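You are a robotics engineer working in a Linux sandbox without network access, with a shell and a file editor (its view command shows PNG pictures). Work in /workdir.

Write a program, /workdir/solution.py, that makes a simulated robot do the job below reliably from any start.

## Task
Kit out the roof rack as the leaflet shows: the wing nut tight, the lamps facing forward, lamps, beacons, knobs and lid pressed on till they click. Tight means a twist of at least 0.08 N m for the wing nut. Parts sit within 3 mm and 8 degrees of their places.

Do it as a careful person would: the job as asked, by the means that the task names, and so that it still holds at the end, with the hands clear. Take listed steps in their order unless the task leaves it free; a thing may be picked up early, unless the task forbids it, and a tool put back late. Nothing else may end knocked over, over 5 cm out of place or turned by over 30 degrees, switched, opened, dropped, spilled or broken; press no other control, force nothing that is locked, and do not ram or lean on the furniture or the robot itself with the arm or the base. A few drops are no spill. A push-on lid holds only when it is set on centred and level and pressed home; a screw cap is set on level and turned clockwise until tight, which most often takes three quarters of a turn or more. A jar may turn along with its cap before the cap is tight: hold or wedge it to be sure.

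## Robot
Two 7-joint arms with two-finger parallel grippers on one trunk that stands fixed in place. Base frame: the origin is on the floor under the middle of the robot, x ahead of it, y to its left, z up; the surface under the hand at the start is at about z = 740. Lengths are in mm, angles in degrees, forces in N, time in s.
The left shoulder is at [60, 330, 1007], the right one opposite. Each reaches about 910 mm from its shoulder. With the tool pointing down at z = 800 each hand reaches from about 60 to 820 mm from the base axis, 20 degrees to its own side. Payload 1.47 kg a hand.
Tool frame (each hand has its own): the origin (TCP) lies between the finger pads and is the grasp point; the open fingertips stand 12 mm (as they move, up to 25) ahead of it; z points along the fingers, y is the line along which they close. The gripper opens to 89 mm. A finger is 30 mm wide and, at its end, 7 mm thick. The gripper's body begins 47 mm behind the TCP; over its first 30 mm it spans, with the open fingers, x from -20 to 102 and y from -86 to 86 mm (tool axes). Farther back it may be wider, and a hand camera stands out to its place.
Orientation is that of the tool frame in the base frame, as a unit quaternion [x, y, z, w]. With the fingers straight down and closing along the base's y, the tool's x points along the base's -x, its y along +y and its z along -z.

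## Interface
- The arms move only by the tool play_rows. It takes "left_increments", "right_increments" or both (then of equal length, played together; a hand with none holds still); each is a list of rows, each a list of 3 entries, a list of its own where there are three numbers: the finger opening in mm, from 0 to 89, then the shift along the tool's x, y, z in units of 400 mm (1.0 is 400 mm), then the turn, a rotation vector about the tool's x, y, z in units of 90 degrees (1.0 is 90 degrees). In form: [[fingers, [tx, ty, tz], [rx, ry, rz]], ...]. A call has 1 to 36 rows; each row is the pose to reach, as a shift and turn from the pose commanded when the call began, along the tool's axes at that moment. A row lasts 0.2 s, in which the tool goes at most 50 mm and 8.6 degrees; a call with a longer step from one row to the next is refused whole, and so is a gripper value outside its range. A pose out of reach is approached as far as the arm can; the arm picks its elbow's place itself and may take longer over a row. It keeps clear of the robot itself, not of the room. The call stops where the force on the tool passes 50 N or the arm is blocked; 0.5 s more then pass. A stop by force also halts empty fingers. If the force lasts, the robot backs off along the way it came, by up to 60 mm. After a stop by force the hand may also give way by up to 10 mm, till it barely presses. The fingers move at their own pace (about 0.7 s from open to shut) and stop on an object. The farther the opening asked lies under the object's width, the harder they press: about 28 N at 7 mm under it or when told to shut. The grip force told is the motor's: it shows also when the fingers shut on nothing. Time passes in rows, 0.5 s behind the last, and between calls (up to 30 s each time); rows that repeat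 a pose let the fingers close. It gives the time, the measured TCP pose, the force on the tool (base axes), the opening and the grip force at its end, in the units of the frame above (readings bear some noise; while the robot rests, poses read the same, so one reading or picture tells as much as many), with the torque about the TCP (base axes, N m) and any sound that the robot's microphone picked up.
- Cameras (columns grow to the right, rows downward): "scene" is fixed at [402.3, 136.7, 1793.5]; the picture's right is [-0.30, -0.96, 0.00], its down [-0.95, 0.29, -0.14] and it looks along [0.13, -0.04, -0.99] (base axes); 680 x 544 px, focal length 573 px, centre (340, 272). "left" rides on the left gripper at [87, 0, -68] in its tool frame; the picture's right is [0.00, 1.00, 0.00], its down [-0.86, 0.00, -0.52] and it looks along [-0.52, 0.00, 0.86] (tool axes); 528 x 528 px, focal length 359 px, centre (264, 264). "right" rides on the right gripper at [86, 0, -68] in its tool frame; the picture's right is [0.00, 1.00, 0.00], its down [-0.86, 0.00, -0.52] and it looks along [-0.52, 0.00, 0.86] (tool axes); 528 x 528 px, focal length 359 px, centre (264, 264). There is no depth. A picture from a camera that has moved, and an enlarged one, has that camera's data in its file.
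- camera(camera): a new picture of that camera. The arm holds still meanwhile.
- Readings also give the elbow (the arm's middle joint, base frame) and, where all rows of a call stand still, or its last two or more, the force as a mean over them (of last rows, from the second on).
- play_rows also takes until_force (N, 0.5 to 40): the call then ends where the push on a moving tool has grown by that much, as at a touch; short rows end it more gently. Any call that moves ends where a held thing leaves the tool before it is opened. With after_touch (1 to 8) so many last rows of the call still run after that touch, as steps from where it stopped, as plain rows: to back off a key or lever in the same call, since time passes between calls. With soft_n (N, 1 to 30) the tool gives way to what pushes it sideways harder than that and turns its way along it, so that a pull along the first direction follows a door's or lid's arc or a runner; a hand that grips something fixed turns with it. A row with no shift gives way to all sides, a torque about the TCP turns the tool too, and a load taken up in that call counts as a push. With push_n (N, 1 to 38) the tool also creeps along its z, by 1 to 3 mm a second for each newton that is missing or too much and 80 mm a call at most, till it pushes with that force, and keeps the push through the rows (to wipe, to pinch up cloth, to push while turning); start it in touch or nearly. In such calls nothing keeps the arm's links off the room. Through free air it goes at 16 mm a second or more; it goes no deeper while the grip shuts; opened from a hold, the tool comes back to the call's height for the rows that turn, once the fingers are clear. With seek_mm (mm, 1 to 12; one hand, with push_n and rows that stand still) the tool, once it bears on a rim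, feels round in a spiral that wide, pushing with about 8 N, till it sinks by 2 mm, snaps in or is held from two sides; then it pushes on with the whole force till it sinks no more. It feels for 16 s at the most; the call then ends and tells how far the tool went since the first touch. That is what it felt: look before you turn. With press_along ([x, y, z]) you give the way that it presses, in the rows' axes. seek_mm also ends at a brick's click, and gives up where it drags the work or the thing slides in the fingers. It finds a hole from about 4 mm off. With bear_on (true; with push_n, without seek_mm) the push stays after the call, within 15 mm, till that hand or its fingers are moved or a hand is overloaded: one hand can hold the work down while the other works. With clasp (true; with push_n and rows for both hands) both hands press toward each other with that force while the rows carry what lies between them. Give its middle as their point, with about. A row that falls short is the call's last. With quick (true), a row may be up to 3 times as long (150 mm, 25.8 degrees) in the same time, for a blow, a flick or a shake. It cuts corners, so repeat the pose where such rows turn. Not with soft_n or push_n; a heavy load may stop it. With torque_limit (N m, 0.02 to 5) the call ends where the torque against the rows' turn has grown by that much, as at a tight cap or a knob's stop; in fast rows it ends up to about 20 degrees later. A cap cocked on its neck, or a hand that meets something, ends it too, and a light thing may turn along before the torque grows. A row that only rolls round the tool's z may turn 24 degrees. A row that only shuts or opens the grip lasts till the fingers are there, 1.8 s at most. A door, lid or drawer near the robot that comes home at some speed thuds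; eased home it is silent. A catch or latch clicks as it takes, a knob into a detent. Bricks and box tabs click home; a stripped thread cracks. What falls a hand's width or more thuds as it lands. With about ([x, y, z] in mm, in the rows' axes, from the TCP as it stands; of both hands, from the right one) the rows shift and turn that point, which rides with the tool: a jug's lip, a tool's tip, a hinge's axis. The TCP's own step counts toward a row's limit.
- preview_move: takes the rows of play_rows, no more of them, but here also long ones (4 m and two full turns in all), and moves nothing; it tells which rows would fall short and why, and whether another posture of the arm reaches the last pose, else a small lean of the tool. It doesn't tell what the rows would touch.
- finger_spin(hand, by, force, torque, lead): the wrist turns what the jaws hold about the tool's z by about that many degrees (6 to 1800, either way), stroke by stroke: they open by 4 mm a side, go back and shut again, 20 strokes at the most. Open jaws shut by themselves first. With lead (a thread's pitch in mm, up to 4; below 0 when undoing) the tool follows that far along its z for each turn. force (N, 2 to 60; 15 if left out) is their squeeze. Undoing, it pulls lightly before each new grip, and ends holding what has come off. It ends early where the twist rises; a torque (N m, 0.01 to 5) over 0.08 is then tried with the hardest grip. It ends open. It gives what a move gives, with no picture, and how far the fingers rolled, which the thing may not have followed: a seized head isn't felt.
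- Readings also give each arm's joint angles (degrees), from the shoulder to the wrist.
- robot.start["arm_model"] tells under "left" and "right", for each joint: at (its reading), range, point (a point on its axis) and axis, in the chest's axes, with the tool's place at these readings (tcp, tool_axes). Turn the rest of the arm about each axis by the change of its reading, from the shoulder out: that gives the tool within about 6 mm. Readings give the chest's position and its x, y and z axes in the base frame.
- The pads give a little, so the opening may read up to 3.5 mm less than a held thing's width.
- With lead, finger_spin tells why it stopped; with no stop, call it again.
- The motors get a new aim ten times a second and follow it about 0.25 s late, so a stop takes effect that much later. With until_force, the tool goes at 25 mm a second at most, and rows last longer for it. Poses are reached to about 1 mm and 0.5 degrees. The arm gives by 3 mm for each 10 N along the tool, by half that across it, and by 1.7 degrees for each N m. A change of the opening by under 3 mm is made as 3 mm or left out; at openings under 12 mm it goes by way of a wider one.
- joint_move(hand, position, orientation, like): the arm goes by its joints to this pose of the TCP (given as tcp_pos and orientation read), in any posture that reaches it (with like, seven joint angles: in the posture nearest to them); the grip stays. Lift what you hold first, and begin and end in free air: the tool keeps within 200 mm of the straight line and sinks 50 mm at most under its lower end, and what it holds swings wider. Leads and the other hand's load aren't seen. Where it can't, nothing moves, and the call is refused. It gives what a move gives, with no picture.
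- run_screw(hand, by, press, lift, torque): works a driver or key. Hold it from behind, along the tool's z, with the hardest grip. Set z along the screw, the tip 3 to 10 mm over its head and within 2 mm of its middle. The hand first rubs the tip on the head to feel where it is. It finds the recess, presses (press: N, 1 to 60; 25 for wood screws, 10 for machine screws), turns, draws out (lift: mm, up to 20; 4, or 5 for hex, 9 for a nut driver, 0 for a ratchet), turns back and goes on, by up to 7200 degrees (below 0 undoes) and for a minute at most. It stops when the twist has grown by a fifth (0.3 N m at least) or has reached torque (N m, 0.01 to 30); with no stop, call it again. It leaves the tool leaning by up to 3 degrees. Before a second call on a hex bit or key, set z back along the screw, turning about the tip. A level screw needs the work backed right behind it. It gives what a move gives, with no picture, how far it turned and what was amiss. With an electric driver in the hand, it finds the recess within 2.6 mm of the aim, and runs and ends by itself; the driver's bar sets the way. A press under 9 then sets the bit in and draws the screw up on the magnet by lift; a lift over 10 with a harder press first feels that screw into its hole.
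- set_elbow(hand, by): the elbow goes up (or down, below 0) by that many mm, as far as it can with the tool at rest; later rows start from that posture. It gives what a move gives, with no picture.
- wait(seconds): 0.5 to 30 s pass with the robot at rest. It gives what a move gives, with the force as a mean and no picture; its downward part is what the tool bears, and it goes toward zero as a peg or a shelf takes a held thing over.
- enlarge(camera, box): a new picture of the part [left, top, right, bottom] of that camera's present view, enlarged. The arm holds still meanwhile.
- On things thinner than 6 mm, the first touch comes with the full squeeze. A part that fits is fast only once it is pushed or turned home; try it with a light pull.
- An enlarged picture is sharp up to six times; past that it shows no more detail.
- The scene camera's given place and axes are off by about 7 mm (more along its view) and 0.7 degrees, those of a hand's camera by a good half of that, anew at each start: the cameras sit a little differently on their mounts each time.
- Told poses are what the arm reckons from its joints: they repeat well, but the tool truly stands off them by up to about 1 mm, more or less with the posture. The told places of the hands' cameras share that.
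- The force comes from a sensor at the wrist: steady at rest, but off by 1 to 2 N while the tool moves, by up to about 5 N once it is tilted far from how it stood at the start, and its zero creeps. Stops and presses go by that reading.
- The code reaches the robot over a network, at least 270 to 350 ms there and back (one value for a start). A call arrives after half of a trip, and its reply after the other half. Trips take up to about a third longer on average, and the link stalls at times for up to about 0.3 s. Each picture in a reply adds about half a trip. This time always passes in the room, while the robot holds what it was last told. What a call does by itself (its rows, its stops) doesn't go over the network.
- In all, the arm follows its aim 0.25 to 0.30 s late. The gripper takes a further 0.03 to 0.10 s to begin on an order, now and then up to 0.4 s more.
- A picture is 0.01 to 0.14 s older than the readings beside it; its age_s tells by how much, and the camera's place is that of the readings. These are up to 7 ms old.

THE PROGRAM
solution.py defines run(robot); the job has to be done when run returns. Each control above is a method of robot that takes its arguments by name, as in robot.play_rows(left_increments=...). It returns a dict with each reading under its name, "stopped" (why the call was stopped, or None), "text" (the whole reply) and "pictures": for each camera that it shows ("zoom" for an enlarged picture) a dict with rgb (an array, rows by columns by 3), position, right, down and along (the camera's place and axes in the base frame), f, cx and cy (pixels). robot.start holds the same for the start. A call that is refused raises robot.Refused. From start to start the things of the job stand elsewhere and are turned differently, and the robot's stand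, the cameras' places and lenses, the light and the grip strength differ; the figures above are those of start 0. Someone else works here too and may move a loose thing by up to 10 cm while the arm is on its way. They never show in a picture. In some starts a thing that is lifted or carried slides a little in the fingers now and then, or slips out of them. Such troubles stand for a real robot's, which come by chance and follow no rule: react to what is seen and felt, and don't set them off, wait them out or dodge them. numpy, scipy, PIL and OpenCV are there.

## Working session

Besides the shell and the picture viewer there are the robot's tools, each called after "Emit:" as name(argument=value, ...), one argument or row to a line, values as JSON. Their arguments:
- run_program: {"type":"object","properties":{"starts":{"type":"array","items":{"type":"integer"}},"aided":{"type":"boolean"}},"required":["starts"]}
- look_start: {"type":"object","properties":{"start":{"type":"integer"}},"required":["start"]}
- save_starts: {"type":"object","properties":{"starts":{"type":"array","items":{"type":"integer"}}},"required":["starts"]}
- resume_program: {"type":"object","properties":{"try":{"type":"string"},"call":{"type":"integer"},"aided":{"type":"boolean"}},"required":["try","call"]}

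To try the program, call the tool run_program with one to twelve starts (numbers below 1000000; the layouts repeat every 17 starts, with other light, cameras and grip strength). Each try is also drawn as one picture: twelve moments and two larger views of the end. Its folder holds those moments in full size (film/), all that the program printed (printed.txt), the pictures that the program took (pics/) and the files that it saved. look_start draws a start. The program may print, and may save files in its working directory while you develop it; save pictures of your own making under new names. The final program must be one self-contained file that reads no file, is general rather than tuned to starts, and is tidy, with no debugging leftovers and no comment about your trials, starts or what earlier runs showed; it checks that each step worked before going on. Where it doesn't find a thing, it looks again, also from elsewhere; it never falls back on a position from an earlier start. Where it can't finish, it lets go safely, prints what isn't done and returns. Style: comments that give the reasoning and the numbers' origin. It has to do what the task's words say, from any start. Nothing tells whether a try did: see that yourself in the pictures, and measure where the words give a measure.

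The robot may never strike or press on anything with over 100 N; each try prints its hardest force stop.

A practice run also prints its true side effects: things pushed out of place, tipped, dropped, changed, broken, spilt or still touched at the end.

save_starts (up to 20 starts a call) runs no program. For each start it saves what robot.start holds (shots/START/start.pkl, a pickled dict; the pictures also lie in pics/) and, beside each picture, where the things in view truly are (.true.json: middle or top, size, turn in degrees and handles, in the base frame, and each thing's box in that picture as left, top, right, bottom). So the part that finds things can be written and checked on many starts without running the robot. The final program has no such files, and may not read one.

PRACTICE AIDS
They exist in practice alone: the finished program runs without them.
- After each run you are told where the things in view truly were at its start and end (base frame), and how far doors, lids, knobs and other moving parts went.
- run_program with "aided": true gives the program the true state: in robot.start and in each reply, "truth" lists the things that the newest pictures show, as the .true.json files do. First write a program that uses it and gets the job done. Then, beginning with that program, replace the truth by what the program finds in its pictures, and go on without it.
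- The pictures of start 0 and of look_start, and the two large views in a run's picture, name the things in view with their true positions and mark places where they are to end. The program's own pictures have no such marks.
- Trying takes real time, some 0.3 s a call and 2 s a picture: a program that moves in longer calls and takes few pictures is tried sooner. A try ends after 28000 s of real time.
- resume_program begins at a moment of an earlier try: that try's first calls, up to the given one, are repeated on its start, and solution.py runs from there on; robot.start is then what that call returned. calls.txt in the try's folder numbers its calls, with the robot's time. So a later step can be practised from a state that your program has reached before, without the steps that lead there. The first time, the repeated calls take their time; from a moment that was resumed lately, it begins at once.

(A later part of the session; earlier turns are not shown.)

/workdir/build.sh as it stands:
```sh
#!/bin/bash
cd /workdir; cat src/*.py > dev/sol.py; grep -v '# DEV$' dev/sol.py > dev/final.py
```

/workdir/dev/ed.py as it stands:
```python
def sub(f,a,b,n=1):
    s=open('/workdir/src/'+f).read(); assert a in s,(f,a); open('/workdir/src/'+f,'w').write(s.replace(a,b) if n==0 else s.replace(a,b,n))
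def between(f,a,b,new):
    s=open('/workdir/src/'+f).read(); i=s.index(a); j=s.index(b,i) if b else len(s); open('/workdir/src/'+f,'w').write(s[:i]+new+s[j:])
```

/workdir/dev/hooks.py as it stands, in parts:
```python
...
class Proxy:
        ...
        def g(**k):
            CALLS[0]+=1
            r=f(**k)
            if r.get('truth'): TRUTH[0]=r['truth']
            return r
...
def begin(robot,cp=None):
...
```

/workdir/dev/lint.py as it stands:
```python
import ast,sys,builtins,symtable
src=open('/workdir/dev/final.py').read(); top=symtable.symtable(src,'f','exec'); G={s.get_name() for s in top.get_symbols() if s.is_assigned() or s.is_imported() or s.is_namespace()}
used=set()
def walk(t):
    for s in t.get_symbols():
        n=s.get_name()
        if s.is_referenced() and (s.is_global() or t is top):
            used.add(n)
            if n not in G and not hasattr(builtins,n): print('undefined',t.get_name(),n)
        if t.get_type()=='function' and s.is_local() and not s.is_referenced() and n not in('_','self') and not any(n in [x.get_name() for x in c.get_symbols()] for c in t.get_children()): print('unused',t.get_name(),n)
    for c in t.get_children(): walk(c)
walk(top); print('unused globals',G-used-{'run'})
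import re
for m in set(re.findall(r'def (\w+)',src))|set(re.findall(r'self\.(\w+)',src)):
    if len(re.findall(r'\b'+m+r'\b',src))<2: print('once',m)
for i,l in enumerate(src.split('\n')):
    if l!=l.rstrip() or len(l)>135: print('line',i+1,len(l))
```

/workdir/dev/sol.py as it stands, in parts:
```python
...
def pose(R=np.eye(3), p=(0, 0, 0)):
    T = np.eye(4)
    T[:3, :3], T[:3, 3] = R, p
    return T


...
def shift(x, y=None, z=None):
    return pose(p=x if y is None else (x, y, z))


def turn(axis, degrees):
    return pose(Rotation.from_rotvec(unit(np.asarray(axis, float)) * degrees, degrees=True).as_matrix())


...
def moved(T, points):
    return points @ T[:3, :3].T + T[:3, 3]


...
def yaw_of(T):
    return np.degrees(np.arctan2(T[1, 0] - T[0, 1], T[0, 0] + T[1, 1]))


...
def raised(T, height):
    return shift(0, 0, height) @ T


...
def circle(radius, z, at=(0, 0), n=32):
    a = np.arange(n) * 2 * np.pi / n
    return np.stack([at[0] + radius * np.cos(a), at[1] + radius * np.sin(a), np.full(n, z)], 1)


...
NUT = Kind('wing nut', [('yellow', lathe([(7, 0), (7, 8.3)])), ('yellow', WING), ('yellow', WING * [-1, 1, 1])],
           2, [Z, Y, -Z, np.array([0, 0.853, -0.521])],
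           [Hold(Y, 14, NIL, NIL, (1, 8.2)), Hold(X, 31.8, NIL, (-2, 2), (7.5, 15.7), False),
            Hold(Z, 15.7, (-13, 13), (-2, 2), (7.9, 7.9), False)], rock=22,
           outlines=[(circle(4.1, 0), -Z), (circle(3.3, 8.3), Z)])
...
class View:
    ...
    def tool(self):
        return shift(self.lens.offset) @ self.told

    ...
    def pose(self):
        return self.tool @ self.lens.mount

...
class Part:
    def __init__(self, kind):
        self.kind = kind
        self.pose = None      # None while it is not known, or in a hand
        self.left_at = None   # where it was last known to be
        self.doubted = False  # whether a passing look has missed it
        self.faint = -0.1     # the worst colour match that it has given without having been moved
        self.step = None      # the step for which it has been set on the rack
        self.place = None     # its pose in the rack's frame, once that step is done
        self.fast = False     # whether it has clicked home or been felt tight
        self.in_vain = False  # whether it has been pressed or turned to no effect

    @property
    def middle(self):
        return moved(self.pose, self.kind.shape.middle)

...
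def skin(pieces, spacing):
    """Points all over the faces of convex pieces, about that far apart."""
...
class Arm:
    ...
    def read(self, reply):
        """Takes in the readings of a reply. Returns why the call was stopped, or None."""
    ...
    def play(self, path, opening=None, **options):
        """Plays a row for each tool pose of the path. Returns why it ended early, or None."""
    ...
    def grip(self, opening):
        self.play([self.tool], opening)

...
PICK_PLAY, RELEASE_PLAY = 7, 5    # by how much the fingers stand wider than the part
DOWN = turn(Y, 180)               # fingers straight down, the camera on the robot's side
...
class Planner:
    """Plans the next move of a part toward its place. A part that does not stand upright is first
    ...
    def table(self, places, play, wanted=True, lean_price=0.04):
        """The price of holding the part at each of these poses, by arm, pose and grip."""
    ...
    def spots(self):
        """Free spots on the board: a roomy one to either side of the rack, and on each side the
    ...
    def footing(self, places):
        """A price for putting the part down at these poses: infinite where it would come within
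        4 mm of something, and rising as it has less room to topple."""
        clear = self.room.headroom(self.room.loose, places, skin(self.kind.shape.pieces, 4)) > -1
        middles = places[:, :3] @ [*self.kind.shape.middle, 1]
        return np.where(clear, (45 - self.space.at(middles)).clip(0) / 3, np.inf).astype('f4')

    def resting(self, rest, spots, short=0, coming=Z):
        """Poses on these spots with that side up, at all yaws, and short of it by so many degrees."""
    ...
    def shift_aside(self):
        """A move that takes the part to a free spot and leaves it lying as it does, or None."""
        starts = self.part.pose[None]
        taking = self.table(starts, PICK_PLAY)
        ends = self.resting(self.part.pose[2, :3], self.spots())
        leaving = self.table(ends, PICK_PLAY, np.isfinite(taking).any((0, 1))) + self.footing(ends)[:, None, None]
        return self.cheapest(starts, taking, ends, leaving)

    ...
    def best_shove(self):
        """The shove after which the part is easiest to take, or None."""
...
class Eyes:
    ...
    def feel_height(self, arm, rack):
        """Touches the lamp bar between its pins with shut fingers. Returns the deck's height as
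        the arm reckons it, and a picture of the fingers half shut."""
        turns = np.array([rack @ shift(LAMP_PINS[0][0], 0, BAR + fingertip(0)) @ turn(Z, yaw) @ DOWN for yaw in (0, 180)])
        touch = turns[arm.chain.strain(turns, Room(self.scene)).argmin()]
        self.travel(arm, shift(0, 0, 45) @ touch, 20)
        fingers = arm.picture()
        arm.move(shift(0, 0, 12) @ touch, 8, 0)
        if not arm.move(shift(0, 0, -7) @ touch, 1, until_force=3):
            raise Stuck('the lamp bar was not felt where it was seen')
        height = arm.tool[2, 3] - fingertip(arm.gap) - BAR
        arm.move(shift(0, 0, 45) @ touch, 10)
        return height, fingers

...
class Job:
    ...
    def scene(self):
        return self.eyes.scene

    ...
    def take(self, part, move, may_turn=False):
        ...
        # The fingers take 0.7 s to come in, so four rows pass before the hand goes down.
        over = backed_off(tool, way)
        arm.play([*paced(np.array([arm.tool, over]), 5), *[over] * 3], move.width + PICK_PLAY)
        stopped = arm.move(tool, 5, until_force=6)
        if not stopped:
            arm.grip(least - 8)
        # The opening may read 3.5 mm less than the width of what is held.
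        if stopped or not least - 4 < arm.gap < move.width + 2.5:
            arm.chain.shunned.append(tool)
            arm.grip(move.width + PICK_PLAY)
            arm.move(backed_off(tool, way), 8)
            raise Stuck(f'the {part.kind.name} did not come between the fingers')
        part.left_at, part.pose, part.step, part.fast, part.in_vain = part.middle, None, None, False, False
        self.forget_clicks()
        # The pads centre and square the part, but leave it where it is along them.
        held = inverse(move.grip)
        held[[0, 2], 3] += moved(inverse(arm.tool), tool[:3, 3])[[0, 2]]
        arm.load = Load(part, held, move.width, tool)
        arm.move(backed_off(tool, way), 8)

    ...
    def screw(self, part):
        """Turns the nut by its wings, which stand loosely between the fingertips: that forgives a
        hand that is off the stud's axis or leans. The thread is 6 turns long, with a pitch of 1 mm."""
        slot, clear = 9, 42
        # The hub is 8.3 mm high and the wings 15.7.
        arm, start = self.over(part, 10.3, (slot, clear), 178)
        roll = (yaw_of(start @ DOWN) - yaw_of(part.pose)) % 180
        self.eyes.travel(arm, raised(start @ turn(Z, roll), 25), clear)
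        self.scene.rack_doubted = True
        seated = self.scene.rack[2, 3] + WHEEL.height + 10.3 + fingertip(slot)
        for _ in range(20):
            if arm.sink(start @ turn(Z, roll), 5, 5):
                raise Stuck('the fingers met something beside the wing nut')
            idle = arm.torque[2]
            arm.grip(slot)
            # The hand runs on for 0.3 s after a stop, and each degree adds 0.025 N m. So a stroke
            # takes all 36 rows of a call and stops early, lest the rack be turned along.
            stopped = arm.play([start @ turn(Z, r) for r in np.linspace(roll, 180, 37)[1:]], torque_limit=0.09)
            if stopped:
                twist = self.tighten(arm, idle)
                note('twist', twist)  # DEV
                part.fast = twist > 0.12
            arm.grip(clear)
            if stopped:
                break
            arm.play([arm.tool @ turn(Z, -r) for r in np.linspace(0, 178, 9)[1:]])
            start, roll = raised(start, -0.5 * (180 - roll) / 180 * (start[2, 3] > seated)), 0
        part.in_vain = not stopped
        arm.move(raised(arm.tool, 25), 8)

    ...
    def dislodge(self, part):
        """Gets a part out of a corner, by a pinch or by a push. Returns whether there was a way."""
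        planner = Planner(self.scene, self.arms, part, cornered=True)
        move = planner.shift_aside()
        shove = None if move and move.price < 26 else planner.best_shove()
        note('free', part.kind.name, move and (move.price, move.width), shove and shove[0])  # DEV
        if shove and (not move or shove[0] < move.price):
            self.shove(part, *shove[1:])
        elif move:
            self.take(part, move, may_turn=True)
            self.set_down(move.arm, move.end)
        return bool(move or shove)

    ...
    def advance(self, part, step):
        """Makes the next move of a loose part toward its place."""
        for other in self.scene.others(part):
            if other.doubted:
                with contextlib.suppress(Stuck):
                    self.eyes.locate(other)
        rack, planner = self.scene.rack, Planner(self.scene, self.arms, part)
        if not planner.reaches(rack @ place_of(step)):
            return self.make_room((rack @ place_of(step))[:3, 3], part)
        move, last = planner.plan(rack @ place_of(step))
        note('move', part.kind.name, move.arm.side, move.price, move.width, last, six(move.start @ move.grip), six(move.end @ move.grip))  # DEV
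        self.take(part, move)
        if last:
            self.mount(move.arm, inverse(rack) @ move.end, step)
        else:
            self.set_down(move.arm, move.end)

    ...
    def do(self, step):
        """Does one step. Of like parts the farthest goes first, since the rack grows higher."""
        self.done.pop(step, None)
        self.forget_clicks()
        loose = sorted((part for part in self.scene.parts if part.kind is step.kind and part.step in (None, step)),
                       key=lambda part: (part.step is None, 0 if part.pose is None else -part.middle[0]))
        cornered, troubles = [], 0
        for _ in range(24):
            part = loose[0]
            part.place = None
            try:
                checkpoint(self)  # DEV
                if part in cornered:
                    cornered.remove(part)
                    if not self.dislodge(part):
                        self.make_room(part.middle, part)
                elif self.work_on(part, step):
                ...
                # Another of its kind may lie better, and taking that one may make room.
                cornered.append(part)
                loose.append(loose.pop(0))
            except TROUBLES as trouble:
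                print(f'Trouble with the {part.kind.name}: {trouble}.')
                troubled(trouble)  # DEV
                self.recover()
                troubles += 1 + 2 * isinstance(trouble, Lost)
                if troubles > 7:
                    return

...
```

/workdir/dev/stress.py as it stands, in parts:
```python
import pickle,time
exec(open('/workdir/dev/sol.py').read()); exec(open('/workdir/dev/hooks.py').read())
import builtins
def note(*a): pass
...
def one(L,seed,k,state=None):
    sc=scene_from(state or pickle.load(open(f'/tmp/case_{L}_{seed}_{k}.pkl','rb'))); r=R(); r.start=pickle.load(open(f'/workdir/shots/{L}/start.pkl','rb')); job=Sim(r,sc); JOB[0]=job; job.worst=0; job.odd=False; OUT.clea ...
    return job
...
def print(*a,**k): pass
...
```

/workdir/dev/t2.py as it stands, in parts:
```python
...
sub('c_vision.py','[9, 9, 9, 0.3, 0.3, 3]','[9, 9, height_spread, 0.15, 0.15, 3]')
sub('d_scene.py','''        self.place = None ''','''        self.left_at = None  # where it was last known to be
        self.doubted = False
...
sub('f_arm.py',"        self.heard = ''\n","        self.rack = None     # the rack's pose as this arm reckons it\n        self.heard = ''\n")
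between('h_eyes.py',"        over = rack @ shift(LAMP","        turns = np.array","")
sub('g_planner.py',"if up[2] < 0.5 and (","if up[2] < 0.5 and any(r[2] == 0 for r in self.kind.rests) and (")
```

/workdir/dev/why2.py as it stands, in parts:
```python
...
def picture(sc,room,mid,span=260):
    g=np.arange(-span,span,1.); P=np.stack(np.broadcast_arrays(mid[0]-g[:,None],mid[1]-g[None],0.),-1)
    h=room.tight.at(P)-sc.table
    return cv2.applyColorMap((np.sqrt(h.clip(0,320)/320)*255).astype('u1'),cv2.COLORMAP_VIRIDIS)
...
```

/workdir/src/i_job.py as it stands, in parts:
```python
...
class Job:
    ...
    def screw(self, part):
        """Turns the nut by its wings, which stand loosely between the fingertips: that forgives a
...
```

View /workdir/view/a.png

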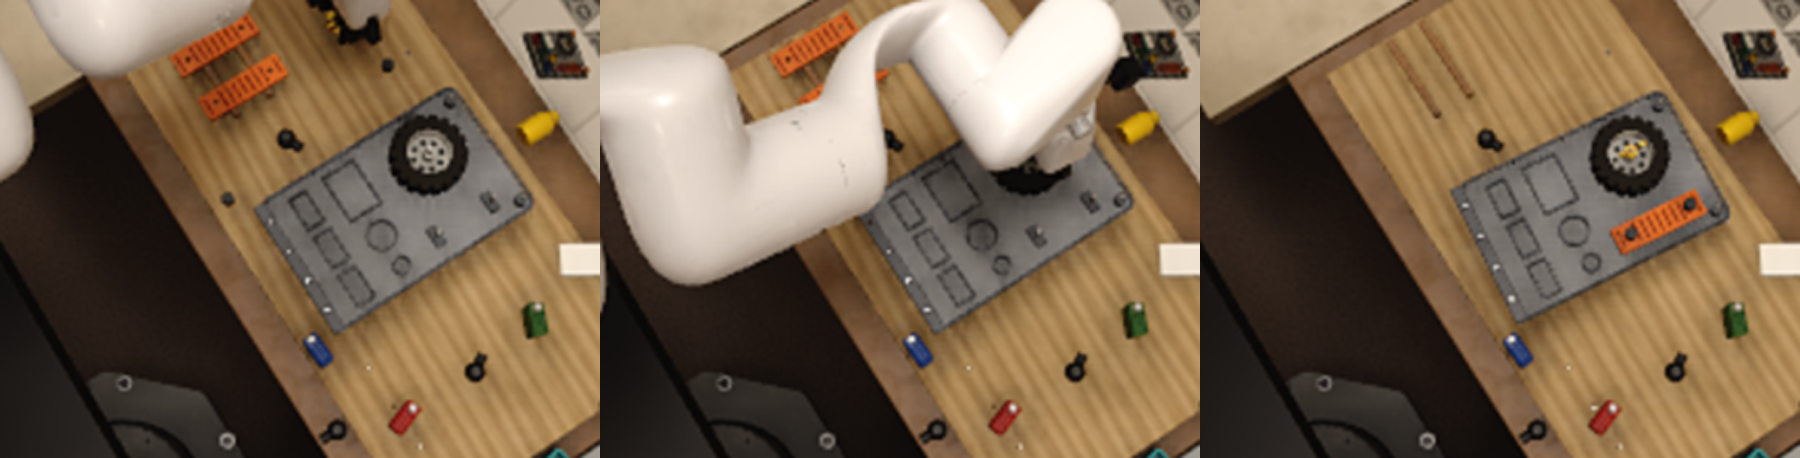

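```bash
cd /workdir/src; export OMP_NUM_THREADS=1 OPENBLAS_NUM_THREADS=1; cp -r /workdir/src /workdir/dev/src_037; cp ../solution.py ../dev/solution_037.py; cat > /tmp/e1.py <<'E'
import sys; sys.path.insert(0,'/workdir/dev')
from ed import *
f='i_job.py'
sub('d_scene.py','''        self.in_vain = False  # whether it has been pressed or turned to no effect
''','''        self.in_vain = False  # whether it has been pressed or turned to no effect
        self.misses = 0       # how often the fingers have missed it where it lies
        self.shoves = 0       # how often it has been pushed since it was last in a hand
''')
sub(f,'''            arm.chain.shunned.append(tool)
            arm.grip(move.width + PICK_PLAY)''','''            arm.chain.shunned.append(tool)
            part.misses += 1
            arm.grip(move.width + PICK_PLAY)''')
sub(f,'''        part.left_at, part.pose, part.step, part.fast, part.in_vain = part.middle, None, None, False, False
''','''        part.left_at, part.pose, part.step = part.middle, None, None
        part.fast, part.in_vain, part.misses, part.shoves = False, False, 0, 0
''')
sub(f,'''        self.scene.rack_doubted = True
        if not arm.move(start, 4, until_force=4):''','''        self.scene.rack_doubted, part.misses, part.shoves = True, 0, part.shoves + 1
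        if not arm.move(start, 4, until_force=4):''')
sub(f,'''        move = planner.shift_aside()
        shove = None if move and move.price < 26 else planner.best_shove()
        note('free', part.kind.name, move and (move.price, move.width), shove and shove[0])  # DEV
        if shove and (not move or shove[0] < move.price):''','''        # Pushing only prepares for a pinch, so with each push a poorer pinch is put up with.
        move, weary = planner.shift_aside(), 8 * part.shoves
        shove = None if move and move.price < 26 + weary else planner.best_shove()
        note('free', part.kind.name, move and (move.price, move.width), shove and shove[0])  # DEV
        if shove and (not move or shove[0] + weary < move.price):''')
sub(f,'''        rack, planner = self.scene.rack, Planner(self.scene, self.arms, part)
''','''        if part.misses > 1 and self.dislodge(part):
            return None
        rack, planner = self.scene.rack, Planner(self.scene, self.arms, part)
''')
sub(f,"        for _ in range(24):\n            part = loose[0]","        for _ in range(32):\n            part = loose[0]")
sub(f,"if troubles > 7:","if troubles > 8:")
sub('h_eyes.py','''        arm.move(shift(0, 0, 12) @ touch, 8, 0)
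        if not arm.move(shift(0, 0, -7) @ touch, 1, until_force=3):''','''        # The camera may sit 10 mm off along its view, and so may the height that it gives.
        arm.move(shift(0, 0, 15) @ touch, 7, 0)
        if not arm.move(shift(0, 0, -12) @ touch, 1, until_force=3):''')
E
python /tmp/e1.py; cd ..; ./build.sh; cd dev; timeout 500 python stress.py 3,3,1 | cut -c1-500
cd /workdir; ls runs/037_start147/cp_* | tr '\n' ' ' | sed 's/runs\/037_start147\///g' | cut -c1-600
cat > solution.py <<'E'
exec(open('/workdir/dev/sol.py').read()); exec(open('/workdir/dev/hooks.py').read())
def run(robot):
    now=robot.start; job=begin(robot,'/workdir/runs/037_start147/cp_291.pkl'); CALLS[0]=370
    arm=job.arms[0]; arm.opening=9; arm.read(now); k=[0]
    def snap(tag):
        r=arm.robot.enlarge(camera='scene',box=[250,130,470,350]); k[0]+=1
        cv2.imwrite(f's{k[0]:02d}.png',r['pictures']['zoom']['rgb'][...,::-1])
        print(k[0],tag,'yaw %.1f'%yaw_of(arm.tool@DOWN),'M %.2f'%arm.torque[2],'gap',arm.gap,arm.force,[(t['name'][:10],t.get('yaw')) for t in r.get('truth',[]) if 'nut' in t['name'] or 'rack' in t['name'] or 'wheel' in t['name']])
    snap('start'); start=arm.tool
    print(arm.play([start@turn(Z,r) for r in np.linspace(0,175,36)[1:]],torque_limit=0.09)); snap('stop')
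    for i in range(20):
        arm.play([arm.tool@turn(Z,1.2)]*3); snap('step')
        if arm.torque[2]>.19: break
    print(arm.play([arm.tool@turn(Z,-7)]*3)); snap('eased')
    arm.grip(42); snap('open'); arm.move(raised(arm.tool,25),8); snap('up')
E
```

```text
FAIL 3 3 1 wing nut [shove r [  0. -66.] lay0] [shove r [  0. -21.] lay0] [shove r [  0. -21.] lay0] [shove r [ 0. 21.] lay0] [shove r [  0. -21.] lay0] [shove r [ 0. 21.] lay0] [shove r [  0. -21.] lay0] [shove r [ 0. 21.] lay0] [shove r [  0. -21.] lay0] [shove r [ 0. 21.] lay0] [shove r [  0. -21.] lay0] [shove r [ 0. 21.] lay0] [shove r [  0. -21.] lay0] [shove r [ 0. 21.] lay0] [shove r [  0. -21.] lay0] [shove r [ 0. 21.] lay0] 212s
cp_1009.pkl cp_1021.pkl cp_1030.pkl cp_1047.pkl cp_1062.pkl cp_107.pkl cp_1075.pkl cp_1084.pkl cp_1101.pkl cp_111.pkl cp_1115.pkl cp_1127.pkl cp_1136.pkl cp_1154.pkl cp_1168.pkl cp_1180.pkl cp_129.pkl cp_147.pkl cp_165.pkl cp_183.pkl cp_192.pkl cp_196.pkl cp_214.pkl cp_224.pkl cp_228.pkl cp_251.pkl cp_268.pkl cp_282.pkl cp_287.pkl cp_389.pkl cp_398.pkl cp_412.pkl cp_417.pkl cp_426.pkl cp_44.pkl cp_440.pkl cp_445.pkl cp_454.pkl cp_468.pkl cp_481.pkl cp_490.pkl cp_505.pkl cp_517.pkl cp_526.pkl cp_533.pkl cp_550.pkl cp_567.pkl cp_582.pkl cp_59.pkl cp_594.pkl cp_603.pkl cp_609.pkl cp_622.pkl cp_63
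```

Emit:
resume_program(
  try="037_start147",
  call=370,
  aided=true,
)

```text
start 147: the program crashed; ended at 953 s after 0 calls; force stops 0; side effects: rr nut is still touched; picture: runs/038_start147/film.png
truly, at the start (base frame, mm): model jerry can middle [443.0, -125.0, 772.0], turned 19.0 degrees; model jerry can middle [619.0, -116.0, 772.0], turned 65.0 degrees; model jerry can middle [405.0, -16.0, 772.0], turned 93.0 degrees; model cooler middle [539.0, -261.0, 753.0], turned -173.0 degrees; model gas bottle middle [758.0, 64.0, 754.0], turned 89.0 degrees; model fire extinguisher middle [365.0, -183.0, 748.0], turned -106.0 degrees; spare wheel middle [657.0, 315.0, 764.0], turned -90.0 degrees; sand ladder middle [497.0, 345.0, 762.0], turned -90.0 degrees; sand ladder middle [497.0, 283.0, 762.0], turned -90.0 degrees; cooler lid middle [708.0, -91.0, 755.0], turned -32.0 degrees; wing nut middle [728.0, 167.0, 748.0], turned -65.0 degrees; ladder knob middle [413.0, 183.0, 755.0], turned 18.0 degrees; ladder knob middle [652.0, 218.0, 755.0], turned 126.0 degrees; beacon middle [702.0, 395.0, 748.0], turned 21.0 degrees; beacon middle [808.0, 318.0, 748.0], turned 7.0 degrees; spot lamp middle [508.0, 202.0, 757.0], turned -159.0 degrees
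truly, at the end (base frame, mm): model jerry can middle [443.0, -125.0, 772.0], turned 19.0 degrees; model jerry can middle [619.0, -116.0, 772.0], turned 65.0 degrees; model jerry can middle [405.0, -16.0, 772.0], turned 93.0 degrees; model cooler middle [539.0, -261.0, 753.0], turned -173.0 degrees; model gas bottle middle [758.0, 64.0, 754.0], turned 89.0 degrees; model fire extinguisher middle [365.0, -183.0, 748.0], turned -106.0 degrees; spare wheel middle [622.0, 98.0, 784.0], turned -150.0 degrees; sand ladder middle [497.0, 345.0, 762.0], turned -90.0 degrees; sand ladder middle [497.0, 283.0, 762.0], turned -90.0 degrees; cooler lid middle [708.0, -91.0, 755.0], turned -32.0 degrees; wing nut middle [622.0, 97.0, 807.0], turned 39.0 degrees; ladder knob middle [413.0, 183.0, 755.0], turned 18.0 degrees; ladder knob middle [652.0, 218.0, 755.0], turned 126.0 degrees; beacon middle [702.0, 395.0, 748.0], turned 21.0 degrees; beacon middle [808.0, 318.0, 748.0], turned 7.0 degrees; spot lamp middle [508.0, 202.0, 757.0], turned -159.0 degrees
Traceback (most recent call last):
  File "solution.py", line 3, in run
    now=robot.start; job=begin(robot,'/workdir/runs/037_start147/cp_291.pkl'); CALLS[0]=370
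                         ~~~~~^^^^^^^^^^^^^^^^^^^^^^^^^^^^^^^^^^^^^^^^^^^^^^^
  File "<string>", line 72, in begin
FileNotFoundError: [Errno 2] No such file or directory: '/workdir/runs/037_start147/cp_291.pkl'
```

```bash
cd /workdir; sed -i 's/cp_291/cp_287/' solution.py
```

```text
(no output)
```

Emit:
resume_program(
  try="037_start147",
  call=370,
  aided=true,
)

```text
start 147: the program ran to its end; ended at 993 s after 39 calls; force stops 0; side effects: none; picture: runs/039_start147/film.png
truly, at the start (base frame, mm): model jerry can middle [443.0, -125.0, 772.0], turned 19.0 degrees; model jerry can middle [619.0, -116.0, 772.0], turned 65.0 degrees; model jerry can middle [405.0, -16.0, 772.0], turned 93.0 degrees; model cooler middle [539.0, -261.0, 753.0], turned -173.0 degrees; model gas bottle middle [758.0, 64.0, 754.0], turned 89.0 degrees; model fire extinguisher middle [365.0, -183.0, 748.0], turned -106.0 degrees; spare wheel middle [657.0, 315.0, 764.0], turned -90.0 degrees; sand ladder middle [497.0, 345.0, 762.0], turned -90.0 degrees; sand ladder middle [497.0, 283.0, 762.0], turned -90.0 degrees; cooler lid middle [708.0, -91.0, 755.0], turned -32.0 degrees; wing nut middle [728.0, 167.0, 748.0], turned -65.0 degrees; ladder knob middle [413.0, 183.0, 755.0], turned 18.0 degrees; ladder knob middle [652.0, 218.0, 755.0], turned 126.0 degrees; beacon middle [702.0, 395.0, 748.0], turned 21.0 degrees; beacon middle [808.0, 318.0, 748.0], turned 7.0 degrees; spot lamp middle [508.0, 202.0, 757.0], turned -159.0 degrees
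truly, at the end (base frame, mm): model jerry can middle [443.0, -125.0, 772.0], turned 19.0 degrees; model jerry can middle [619.0, -116.0, 772.0], turned 65.0 degrees; model jerry can middle [405.0, -16.0, 772.0], turned 93.0 degrees; model cooler middle [539.0, -261.0, 753.0], turned -173.0 degrees; model gas bottle middle [758.0, 64.0, 754.0], turned 89.0 degrees; model fire extinguisher middle [365.0, -183.0, 748.0], turned -106.0 degrees; spare wheel middle [623.0, 97.0, 784.0], turned -154.0 degrees; sand ladder middle [497.0, 345.0, 762.0], turned -90.0 degrees; sand ladder middle [497.0, 283.0, 762.0], turned -90.0 degrees; cooler lid middle [708.0, -91.0, 755.0], turned -32.0 degrees; wing nut middle [622.0, 96.0, 807.0], turned -3.0 degrees; ladder knob middle [413.0, 183.0, 755.0], turned 18.0 degrees; ladder knob middle [652.0, 218.0, 755.0], turned 126.0 degrees; beacon middle [702.0, 395.0, 748.0], turned 21.0 degrees; beacon middle [808.0, 318.0, 748.0], turned 7.0 degrees; spot lamp middle [508.0, 202.0, 757.0], turned -159.0 degrees
1 start yaw -150.5 M 0.01 gap 9.4 [-0.8  0.   0.1] [('spare whee', -150.0), ('wing nut', 39.0)]
stopped in row 7 (left hand): the torque grew by the amount asked; the commanded pose is now the measured one
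2 stop yaw -176.8 M 0.01 gap 8.8 [-0.8 -0.6 -0.1] [('spare whee', -150.0), ('wing nut', 12.0)]
3 step yaw -177.9 M 0.02 gap 9.1 [-1.  -0.4 -0.1] [('spare whee', -150.0), ('wing nut', 12.0)]
4 step yaw -179.0 M 0.07 gap 10.1 [-0.5  0.   0.1] [('spare whee', -150.0), ('wing nut', 12.0)]
5 step yaw 179.7 M 0.10 gap 10.5 [-0.7  0.1  0.4] [('spare whee', -150.0), ('wing nut', 12.0)]
6 step yaw 178.5 M 0.12 gap 10.8 [-0.9  0.1  0.1] [('spare whee', -150.0), ('wing nut', 11.0)]
7 step yaw 177.3 M 0.13 gap 10.8 [-0.9 -0.1  0. ] [('spare whee', -150.0), ('wing nut', 10.0)]
8 step yaw 176.0 M 0.13 gap 10.8 [-0.9 -0.3  0. ] [('spare whee', -150.0), ('wing nut', 9.0)]
9 step yaw 175.1 M 0.14 gap 10.8 [-1.2 -0.3  0.1] [('spare whee', -150.0), ('wing nut', 8.0)]
10 step yaw 173.6 M 0.13 gap 11.2 [-0.7 -0.5  0.2] [('spare whee', -150.0), ('wing nut', 7.0)]
11 step yaw 172.7 M 0.15 gap 11.2 [-0.8 -0.1  0.3] [('spare whee', -150.0), ('wing nut', 6.0)]
12 step yaw 171.3 M 0.15 gap 11.2 [-0.9 -0.6  0.2] [('spare whee', -150.0), ('wing nut', 5.0)]
13 step yaw 170.2 M 0.15 gap 11.2 [-1.   0.   0.2] [('spare whee', -150.0), ('wing nut', 3.0)]
14 step yaw 168.7 M 0.15 gap 11.2 [-0.8 -0.3 -0.2] [('spare whee', -150.0), ('wing nut', 2.0)]
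15 step yaw 167.8 M 0.15 gap 11.2 [-1.2  0.   0.2] [('spare whee', -150.0), ('wing nut', 1.0)]
16 step yaw 166.4 M 0.16 gap 11.2 [-1.2 -0.6  0.1] [('spare whee', -150.0), ('wing nut', 0.0)]
17 step yaw 165.4 M 0.26 gap 11.9 [-1.  -0.7 -0.2] [('spare whee', -150.0), ('wing nut', 0.0)]
stopped in row 3 (left hand): the held thing left the tool; the commanded pose is now the measured one
18 eased yaw 172.2 M 0.01 gap 8.4 [-1.2 -0.3  0.1] [('spare whee', -154.0), ('wing nut', -3.0)]
19 open yaw 172.2 M 0.01 gap 42.3 [-1.3 -0.3 -0.1] [('spare whee', -154.0), ('wing nut', -3.0)]
20 up yaw 172.2 M 0.01 gap 42.3 [-1.3 -0.3  0.2] [('spare whee', -154.0), ('wing nut', -3.0)]
```

```bash
cd /workdir; python - <<'E'
s=open('solution.py').read()
i=s.index("    for i in range(20):")
s=s[:i]+'''    for i in range(45):
        arm.play([arm.tool@turn(Z,0.6)]*2); print('%.1f/%.2f'%(yaw_of(arm.tool@DOWN),arm.torque[2]),end=' ')
        if arm.torque[2]>.18: break
    arm.grip(42); snap('open'); arm.move(raised(arm.tool,25),8); snap('up')
'''
open('solution.py','w').write(s)
E
```

```text
(no output)
```

Emit:
resume_program(
  try="037_start147",
  call=370,
  aided=true,
)

```text
start 147: the program ran to its end; ended at 998 s after 37 calls; force stops 0; side effects: none; picture: runs/040_start147/film.png
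truly, at the start (base frame, mm): model jerry can middle [443.0, -125.0, 772.0], turned 19.0 degrees; model jerry can middle [619.0, -116.0, 772.0], turned 65.0 degrees; model jerry can middle [405.0, -16.0, 772.0], turned 93.0 degrees; model cooler middle [539.0, -261.0, 753.0], turned -173.0 degrees; model gas bottle middle [758.0, 64.0, 754.0], turned 89.0 degrees; model fire extinguisher middle [365.0, -183.0, 748.0], turned -106.0 degrees; spare wheel middle [657.0, 315.0, 764.0], turned -90.0 degrees; sand ladder middle [497.0, 345.0, 762.0], turned -90.0 degrees; sand ladder middle [497.0, 283.0, 762.0], turned -90.0 degrees; cooler lid middle [708.0, -91.0, 755.0], turned -32.0 degrees; wing nut middle [728.0, 167.0, 748.0], turned -65.0 degrees; ladder knob middle [413.0, 183.0, 755.0], turned 18.0 degrees; ladder knob middle [652.0, 218.0, 755.0], turned 126.0 degrees; beacon middle [702.0, 395.0, 748.0], turned 21.0 degrees; beacon middle [808.0, 318.0, 748.0], turned 7.0 degrees; spot lamp middle [508.0, 202.0, 757.0], turned -159.0 degrees
truly, at the end (base frame, mm): model jerry can middle [443.0, -125.0, 772.0], turned 19.0 degrees; model jerry can middle [619.0, -116.0, 772.0], turned 65.0 degrees; model jerry can middle [405.0, -16.0, 772.0], turned 93.0 degrees; model cooler middle [539.0, -261.0, 753.0], turned -173.0 degrees; model gas bottle middle [758.0, 64.0, 754.0], turned 89.0 degrees; model fire extinguisher middle [365.0, -183.0, 748.0], turned -106.0 degrees; spare wheel middle [622.0, 98.0, 784.0], turned -150.0 degrees; sand ladder middle [497.0, 345.0, 762.0], turned -90.0 degrees; sand ladder middle [497.0, 283.0, 762.0], turned -90.0 degrees; cooler lid middle [708.0, -91.0, 755.0], turned -32.0 degrees; wing nut middle [622.0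, 97.0, 807.0], turned 0.0 degrees; ladder knob middle [413.0, 183.0, 755.0], turned 18.0 degrees; ladder knob middle [652.0, 218.0, 755.0], turned 126.0 degrees; beacon middle [702.0, 395.0, 748.0], turned 21.0 degrees; beacon middle [808.0, 318.0, 748.0], turned 7.0 degrees; spot lamp middle [508.0, 202.0, 757.0], turned -159.0 degrees
1 start yaw -150.5 M 0.01 gap 9.4 [-0.8  0.   0.1] [('spare whee', -150.0), ('wing nut', 39.0)]
stopped in row 7 (left hand): the torque grew by the amount asked; the commanded pose is now the measured one
2 stop yaw -176.8 M 0.01 gap 8.8 [-0.8 -0.6 -0.1] [('spare whee', -150.0), ('wing nut', 12.0)]
-177.4/0.02 -177.9/0.02 -178.5/0.05 -179.1/0.07 -179.7/0.09 179.9/0.11 179.1/0.12 178.5/0.13 178.1/0.13 177.3/0.14 176.8/0.13 176.2/0.12 175.6/0.14 174.8/0.14 174.3/0.14 173.7/0.15 173.3/0.15 172.4/0.15 172.1/0.15 171.4/0.16 170.9/0.16 170.1/0.15 169.6/0.16 168.7/0.15 168.5/0.15 167.7/0.15 167.3/0.16 166.7/0.16 166.0/0.17 165.6/0.21 3 open yaw 165.1 M 0.02 gap 42.0 [-1.2 -0.4  0.1] [('spare whee', -150.0), ('wing nut', 0.0)]
4 up yaw 165.1 M 0.01 gap 42.0 [-1.  -0.5  0. ] [('spare whee', -150.0), ('wing nut', 0.0)]
```

```bash
cd /workdir/src; export OMP_NUM_THREADS=1 OPENBLAS_NUM_THREADS=1; cat > /tmp/e1.py <<'E'
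import sys; sys.path.insert(0,'/workdir/dev')
from ed import *
f='i_job.py'
between(f,"    @staticmethod\n    def tighten(","    def screw(",'''    @staticmethod
    def tighten(arm, idle):
        """Rolls on till the wrist bears 0.18 N m more than when idle. The task asks for 0.08 N m.
        The nut's last 15 degrees take 0.1 to 0.15, and then each degree adds 0.08. The loose rack
        would turn along at 0.25, so the steps are small."""
        for _ in range(45):
            arm.play([arm.tool @ turn(Z, 0.6)] * 2)
            note('  twist', arm.torque[2] - idle)  # DEV
            if arm.torque[2] - idle > 0.18:
                break

''')
between(f,"            # The hand runs on for 0.3 s","            arm.play([arm.tool @ turn(Z, -r)",'''            # The hand runs on for 0.3 s after a stop, so a stroke takes all 36 rows of a call.
            stopped = arm.play([start @ turn(Z, r) for r in np.linspace(roll, 180, 37)[1:]], torque_limit=0.09)
            if stopped:
                self.tighten(arm, idle)
            borne = arm.torque[2]
            arm.grip(clear)
            if stopped:
                # What the wrist is rid of as the fingers open is the twist that was on the nut.
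                part.fast = borne - arm.torque[2] > 0.12
                note('twist', borne - arm.torque[2])  # DEV
                break
''')
E
python /tmp/e1.py; sed -n '/def screw/,/def press/p' i_job.py; cd ..; ./build.sh; cd dev; cat > t8.py <<'E'
from stress import *
from builtins import print
job=one(3,3,1); sc=job.scene; p=[q for q in sc.parts if q.kind is NUT][0]; ims=[]
import why2
for i in range(4):
    pl=Planner(sc,job.arms,p,True); tk=pl.table(p.pose[None],PICK_PLAY); ends=pl.resting(p.pose[2,:3],pl.spots()); lv=pl.table(ends,PICK_PLAY,np.isfinite(tk).any((0,1)))
    print(p.middle,p.pose[:3,2],'taking',(tk+pl.prices).min(),'total',(tk.min(1)+pl.prices+lv.min(1)).min(),'foot',np.isfinite(pl.footing(ends)).sum(),pl.shift_aside())
    im=cv2.resize(why2.picture(sc,pl.room,p.middle,100),None,fx=2,fy=2); g=lambda q:(int(200-2*(q[1]-p.middle[1])),int(200-2*(q[0]-p.middle[0])))
    for q in moved(p.pose,skin(p.kind.shape.pieces,2)): cv2.circle(im,g(q),1,(0,0,255),-1)
    ims.append(im)
    s=pl.best_shove(); print(s[0]); job.shove(p,*s[1:])
cv2.imwrite('/workdir/view/a.png',np.hstack(ims))
E
python t8.py
```

```text
    def screw(self, part):
        """Turns the nut by its wings, which stand loosely between the fingertips: that forgives a
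        hand that is off the stud's axis or leans. The thread is 6 turns long, with a pitch of 1 mm."""
        slot, clear = 9, 42
        # The hub is 8.3 mm high and the wings 15.7.
        arm, start = self.over(part, 10.3, (slot, clear), 178)
        roll = (yaw_of(start @ DOWN) - yaw_of(part.pose)) % 180
        self.eyes.travel(arm, raised(start @ turn(Z, roll), 25), clear)
        self.scene.rack_doubted = True
        seated = self.scene.rack[2, 3] + WHEEL.height + 10.3 + fingertip(slot)
        for _ in range(20):
            if arm.sink(start @ turn(Z, roll), 5, 5):
                raise Stuck('the fingers met something beside the wing nut')
            idle = arm.torque[2]
            arm.grip(slot)
            # The hand runs on for 0.3 s after a stop, so a stroke takes all 36 rows of a call.
            stopped = arm.play([start @ turn(Z, r) for r in np.linspace(roll, 180, 37)[1:]], torque_limit=0.09)
            if stopped:
                self.tighten(arm, idle)
            borne = arm.torque[2]
            arm.grip(clear)
            if stopped:
                # What the wrist is rid of as the fingers open is the twist that was on the nut.
                part.fast = borne - arm.torque[2] > 0.12
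                note('twist', borne - arm.torque[2])  # DEV
                break
            arm.play([arm.tool @ turn(Z, -r) for r in np.linspace(0, 178, 9)[1:]])
            start, roll = raised(start, -0.5 * (180 - roll) / 180 * (start[2, 3] > seated)), 0
        part.in_vain = not stopped
        arm.move(raised(arm.tool, 25), 8)

    def press(self, part):
[743.52 -42.59 745.81] [-0.06  0.85 -0.52] taking inf total inf foot 48 None
28.23014953024643
[ 743.52 -102.59  745.81] [-0.06  0.85 -0.52] taking 25.104033517154342 total 29.050841378482467 foot 48 Move(price=np.float64(29.050841378482467), arm=<stress.Arm object at 0x7f8eec570550>, start=array([[  -1.  ,   -0.04,   -0.06,  743.98],
       [  -0.07,    0.52,    0.85, -109.27],
       [   0.  ,    0.85,   -0.52,  749.9 ],
       [   0.  ,    0.  ,    0.  ,    1.  ]]), grip=array([[ 0.97, -0.24, -0.04, -5.22],
       [ 0.09,  0.51, -0.86, 16.96],
       [ 0.22,  0.83,  0.51, -3.59],
       [ 0.  ,  0.  ,  0.  ,  1.  ]]), width=np.float64(22.0), end=array([[   1.  ,   -0.  ,   -0.  ,  504.  ],
       [  -0.  ,   -0.52,   -0.85, -187.8 ],
       [   0.  ,    0.85,   -0.52,  758.9 ],
       [   0.  ,    0.  ,    0.  ,    1.  ]]))
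27.226512581839344
[ 743.52 -117.59  745.81] [-0.06  0.85 -0.52] taking 24.84090619018901 total 28.787714051517135 foot 48 Move(price=np.float64(28.787714051517135), arm=<stress.Arm object at 0x7f8eec570550>, start=array([[  -1.  ,   -0.04,   -0.06,  743.98],
       [  -0.07,    0.52,    0.85, -124.27],
       [   0.  ,    0.85,   -0.52,  749.9 ],
       [   0.  ,    0.  ,    0.  ,    1.  ]]), grip=array([[ 0.97, -0.24, -0.04, -5.22],
       [ 0.09,  0.51, -0.86, 16.96],
       [ 0.22,  0.83,  0.51, -3.59],
       [ 0.  ,  0.  ,  0.  ,  1.  ]]), width=np.float64(22.0), end=array([[   1.  ,   -0.  ,   -0.  ,  504.  ],
       [  -0.  ,   -0.52,   -0.85, -187.8 ],
       [   0.  ,    0.85,   -0.52,  758.9 ],
       [   0.  ,    0.  ,    0.  ,    1.  ]]))
27.44011846257665
[ 743.52 -132.59  745.81] [-0.06  0.85 -0.52] taking 25.054512070926314 total 29.00131993225444 foot 48 Move(price=np.float64(29.00131993225444), arm=<stress.Arm object at 0x7f8eec570550>, start=array([[  -1.  ,   -0.04,   -0.06,  743.98],
       [  -0.07,    0.52,    0.85, -139.27],
       [   0.  ,    0.85,   -0.52,  749.9 ],
       [   0.  ,    0.  ,    0.  ,    1.  ]]), grip=array([[ 0.97, -0.24, -0.04, -5.22],
       [ 0.09,  0.51, -0.86, 16.96],
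       [ 0.22,  0.83,  0.51, -3.59],
       [ 0.  ,  0.  ,  0.  ,  1.  ]]), width=np.float64(22.0), end=array([[   1.  ,   -0.  ,   -0.  ,  504.  ],
       [  -0.  ,   -0.52,   -0.85, -187.8 ],
       [   0.  ,    0.85,   -0.52,  758.9 ],
       [   0.  ,    0.  ,    0.  ,    1.  ]]))
27.307617814078114
```

View /workdir/view/a.png

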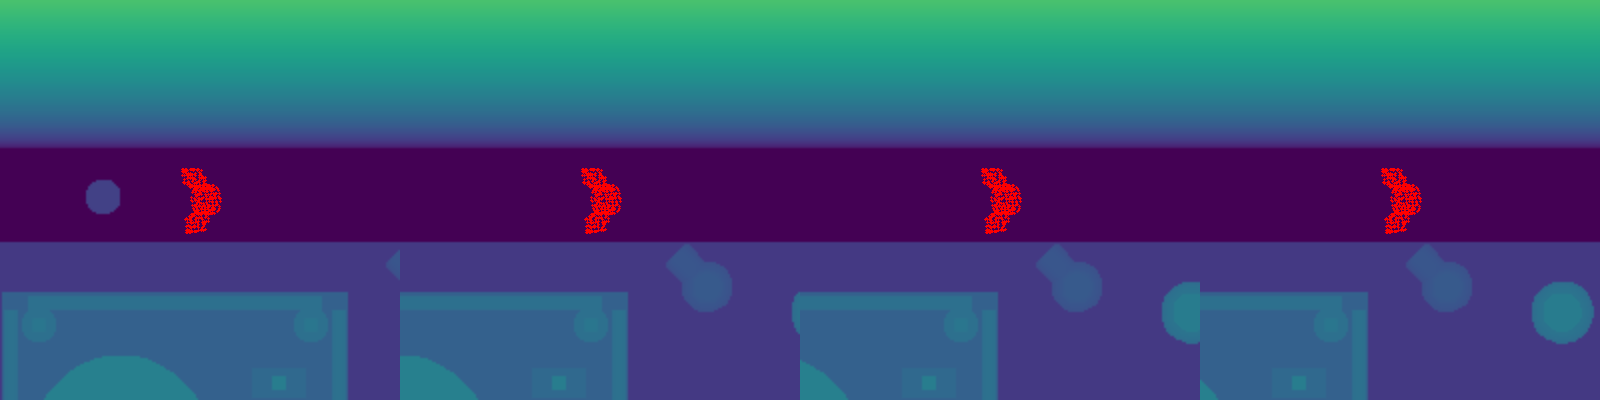

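```bash
cd /workdir; cat build.sh; ./build.sh; wc -l dev/final.py; python dev/lint.py; ls runs | tail
```

```text
#!/bin/bash
cd /workdir; cat src/*.py > dev/sol.py; grep -v '# DEV$' dev/sol.py > dev/final.py
2297 dev/final.py
unused lathe at
unused lathe n
unused depth points
unused finger_poses gap
unused slab width
unused slab top
unused slab tip
unused slab radius
unused jaw_pieces pivots
unused frame height
unused frame x
unused frame y
unused frame a
unused frame b
unused block length
unused block width
unused block foot
unused block top
unused lambda x
unused lambda x
unused place to_camera
undefined top self
unused cover back
unused others part
unused colours shade
unused colours blind
unused unclaimed height
unused unclaimed taken
unused search low
unused search high
unused genexpr .0
unused genexpr height
unused genexpr .0
unused genexpr .0
unused genexpr .0
unused genexpr .0
unused outline_matches place
unused outline_matches step
unused genexpr .0
unused genexpr .0
unused genexpr .0
unused headroom relief
unused genexpr .0
unused genexpr .0
unused genexpr .0
unused genexpr .0
unused genexpr .0
unused genexpr .0
unused resting corners
unused setting_down spots
unused setting_down later
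unused pushers fingers
unused genexpr .0
unused genexpr .0
unused genexpr .0
unused genexpr .0
unused genexpr .0
unused genexpr .0
unused __init__ robot
unused sweep R
unused sweep away
unused sweep_table side
unused go_and_see distance
unused go_and_see away
unused feel_height rack
unused genexpr .0
unused genexpr .0
unused make_room spot
unused genexpr .0
unused genexpr .0
unused do_all doubtful
unused genexpr .0
unused globals {'jerry_can'}
036_start131
036_start132
036_start133
037_start134
037_start135
037_start147
037_start149
038_start147
039_start147
040_start147
```

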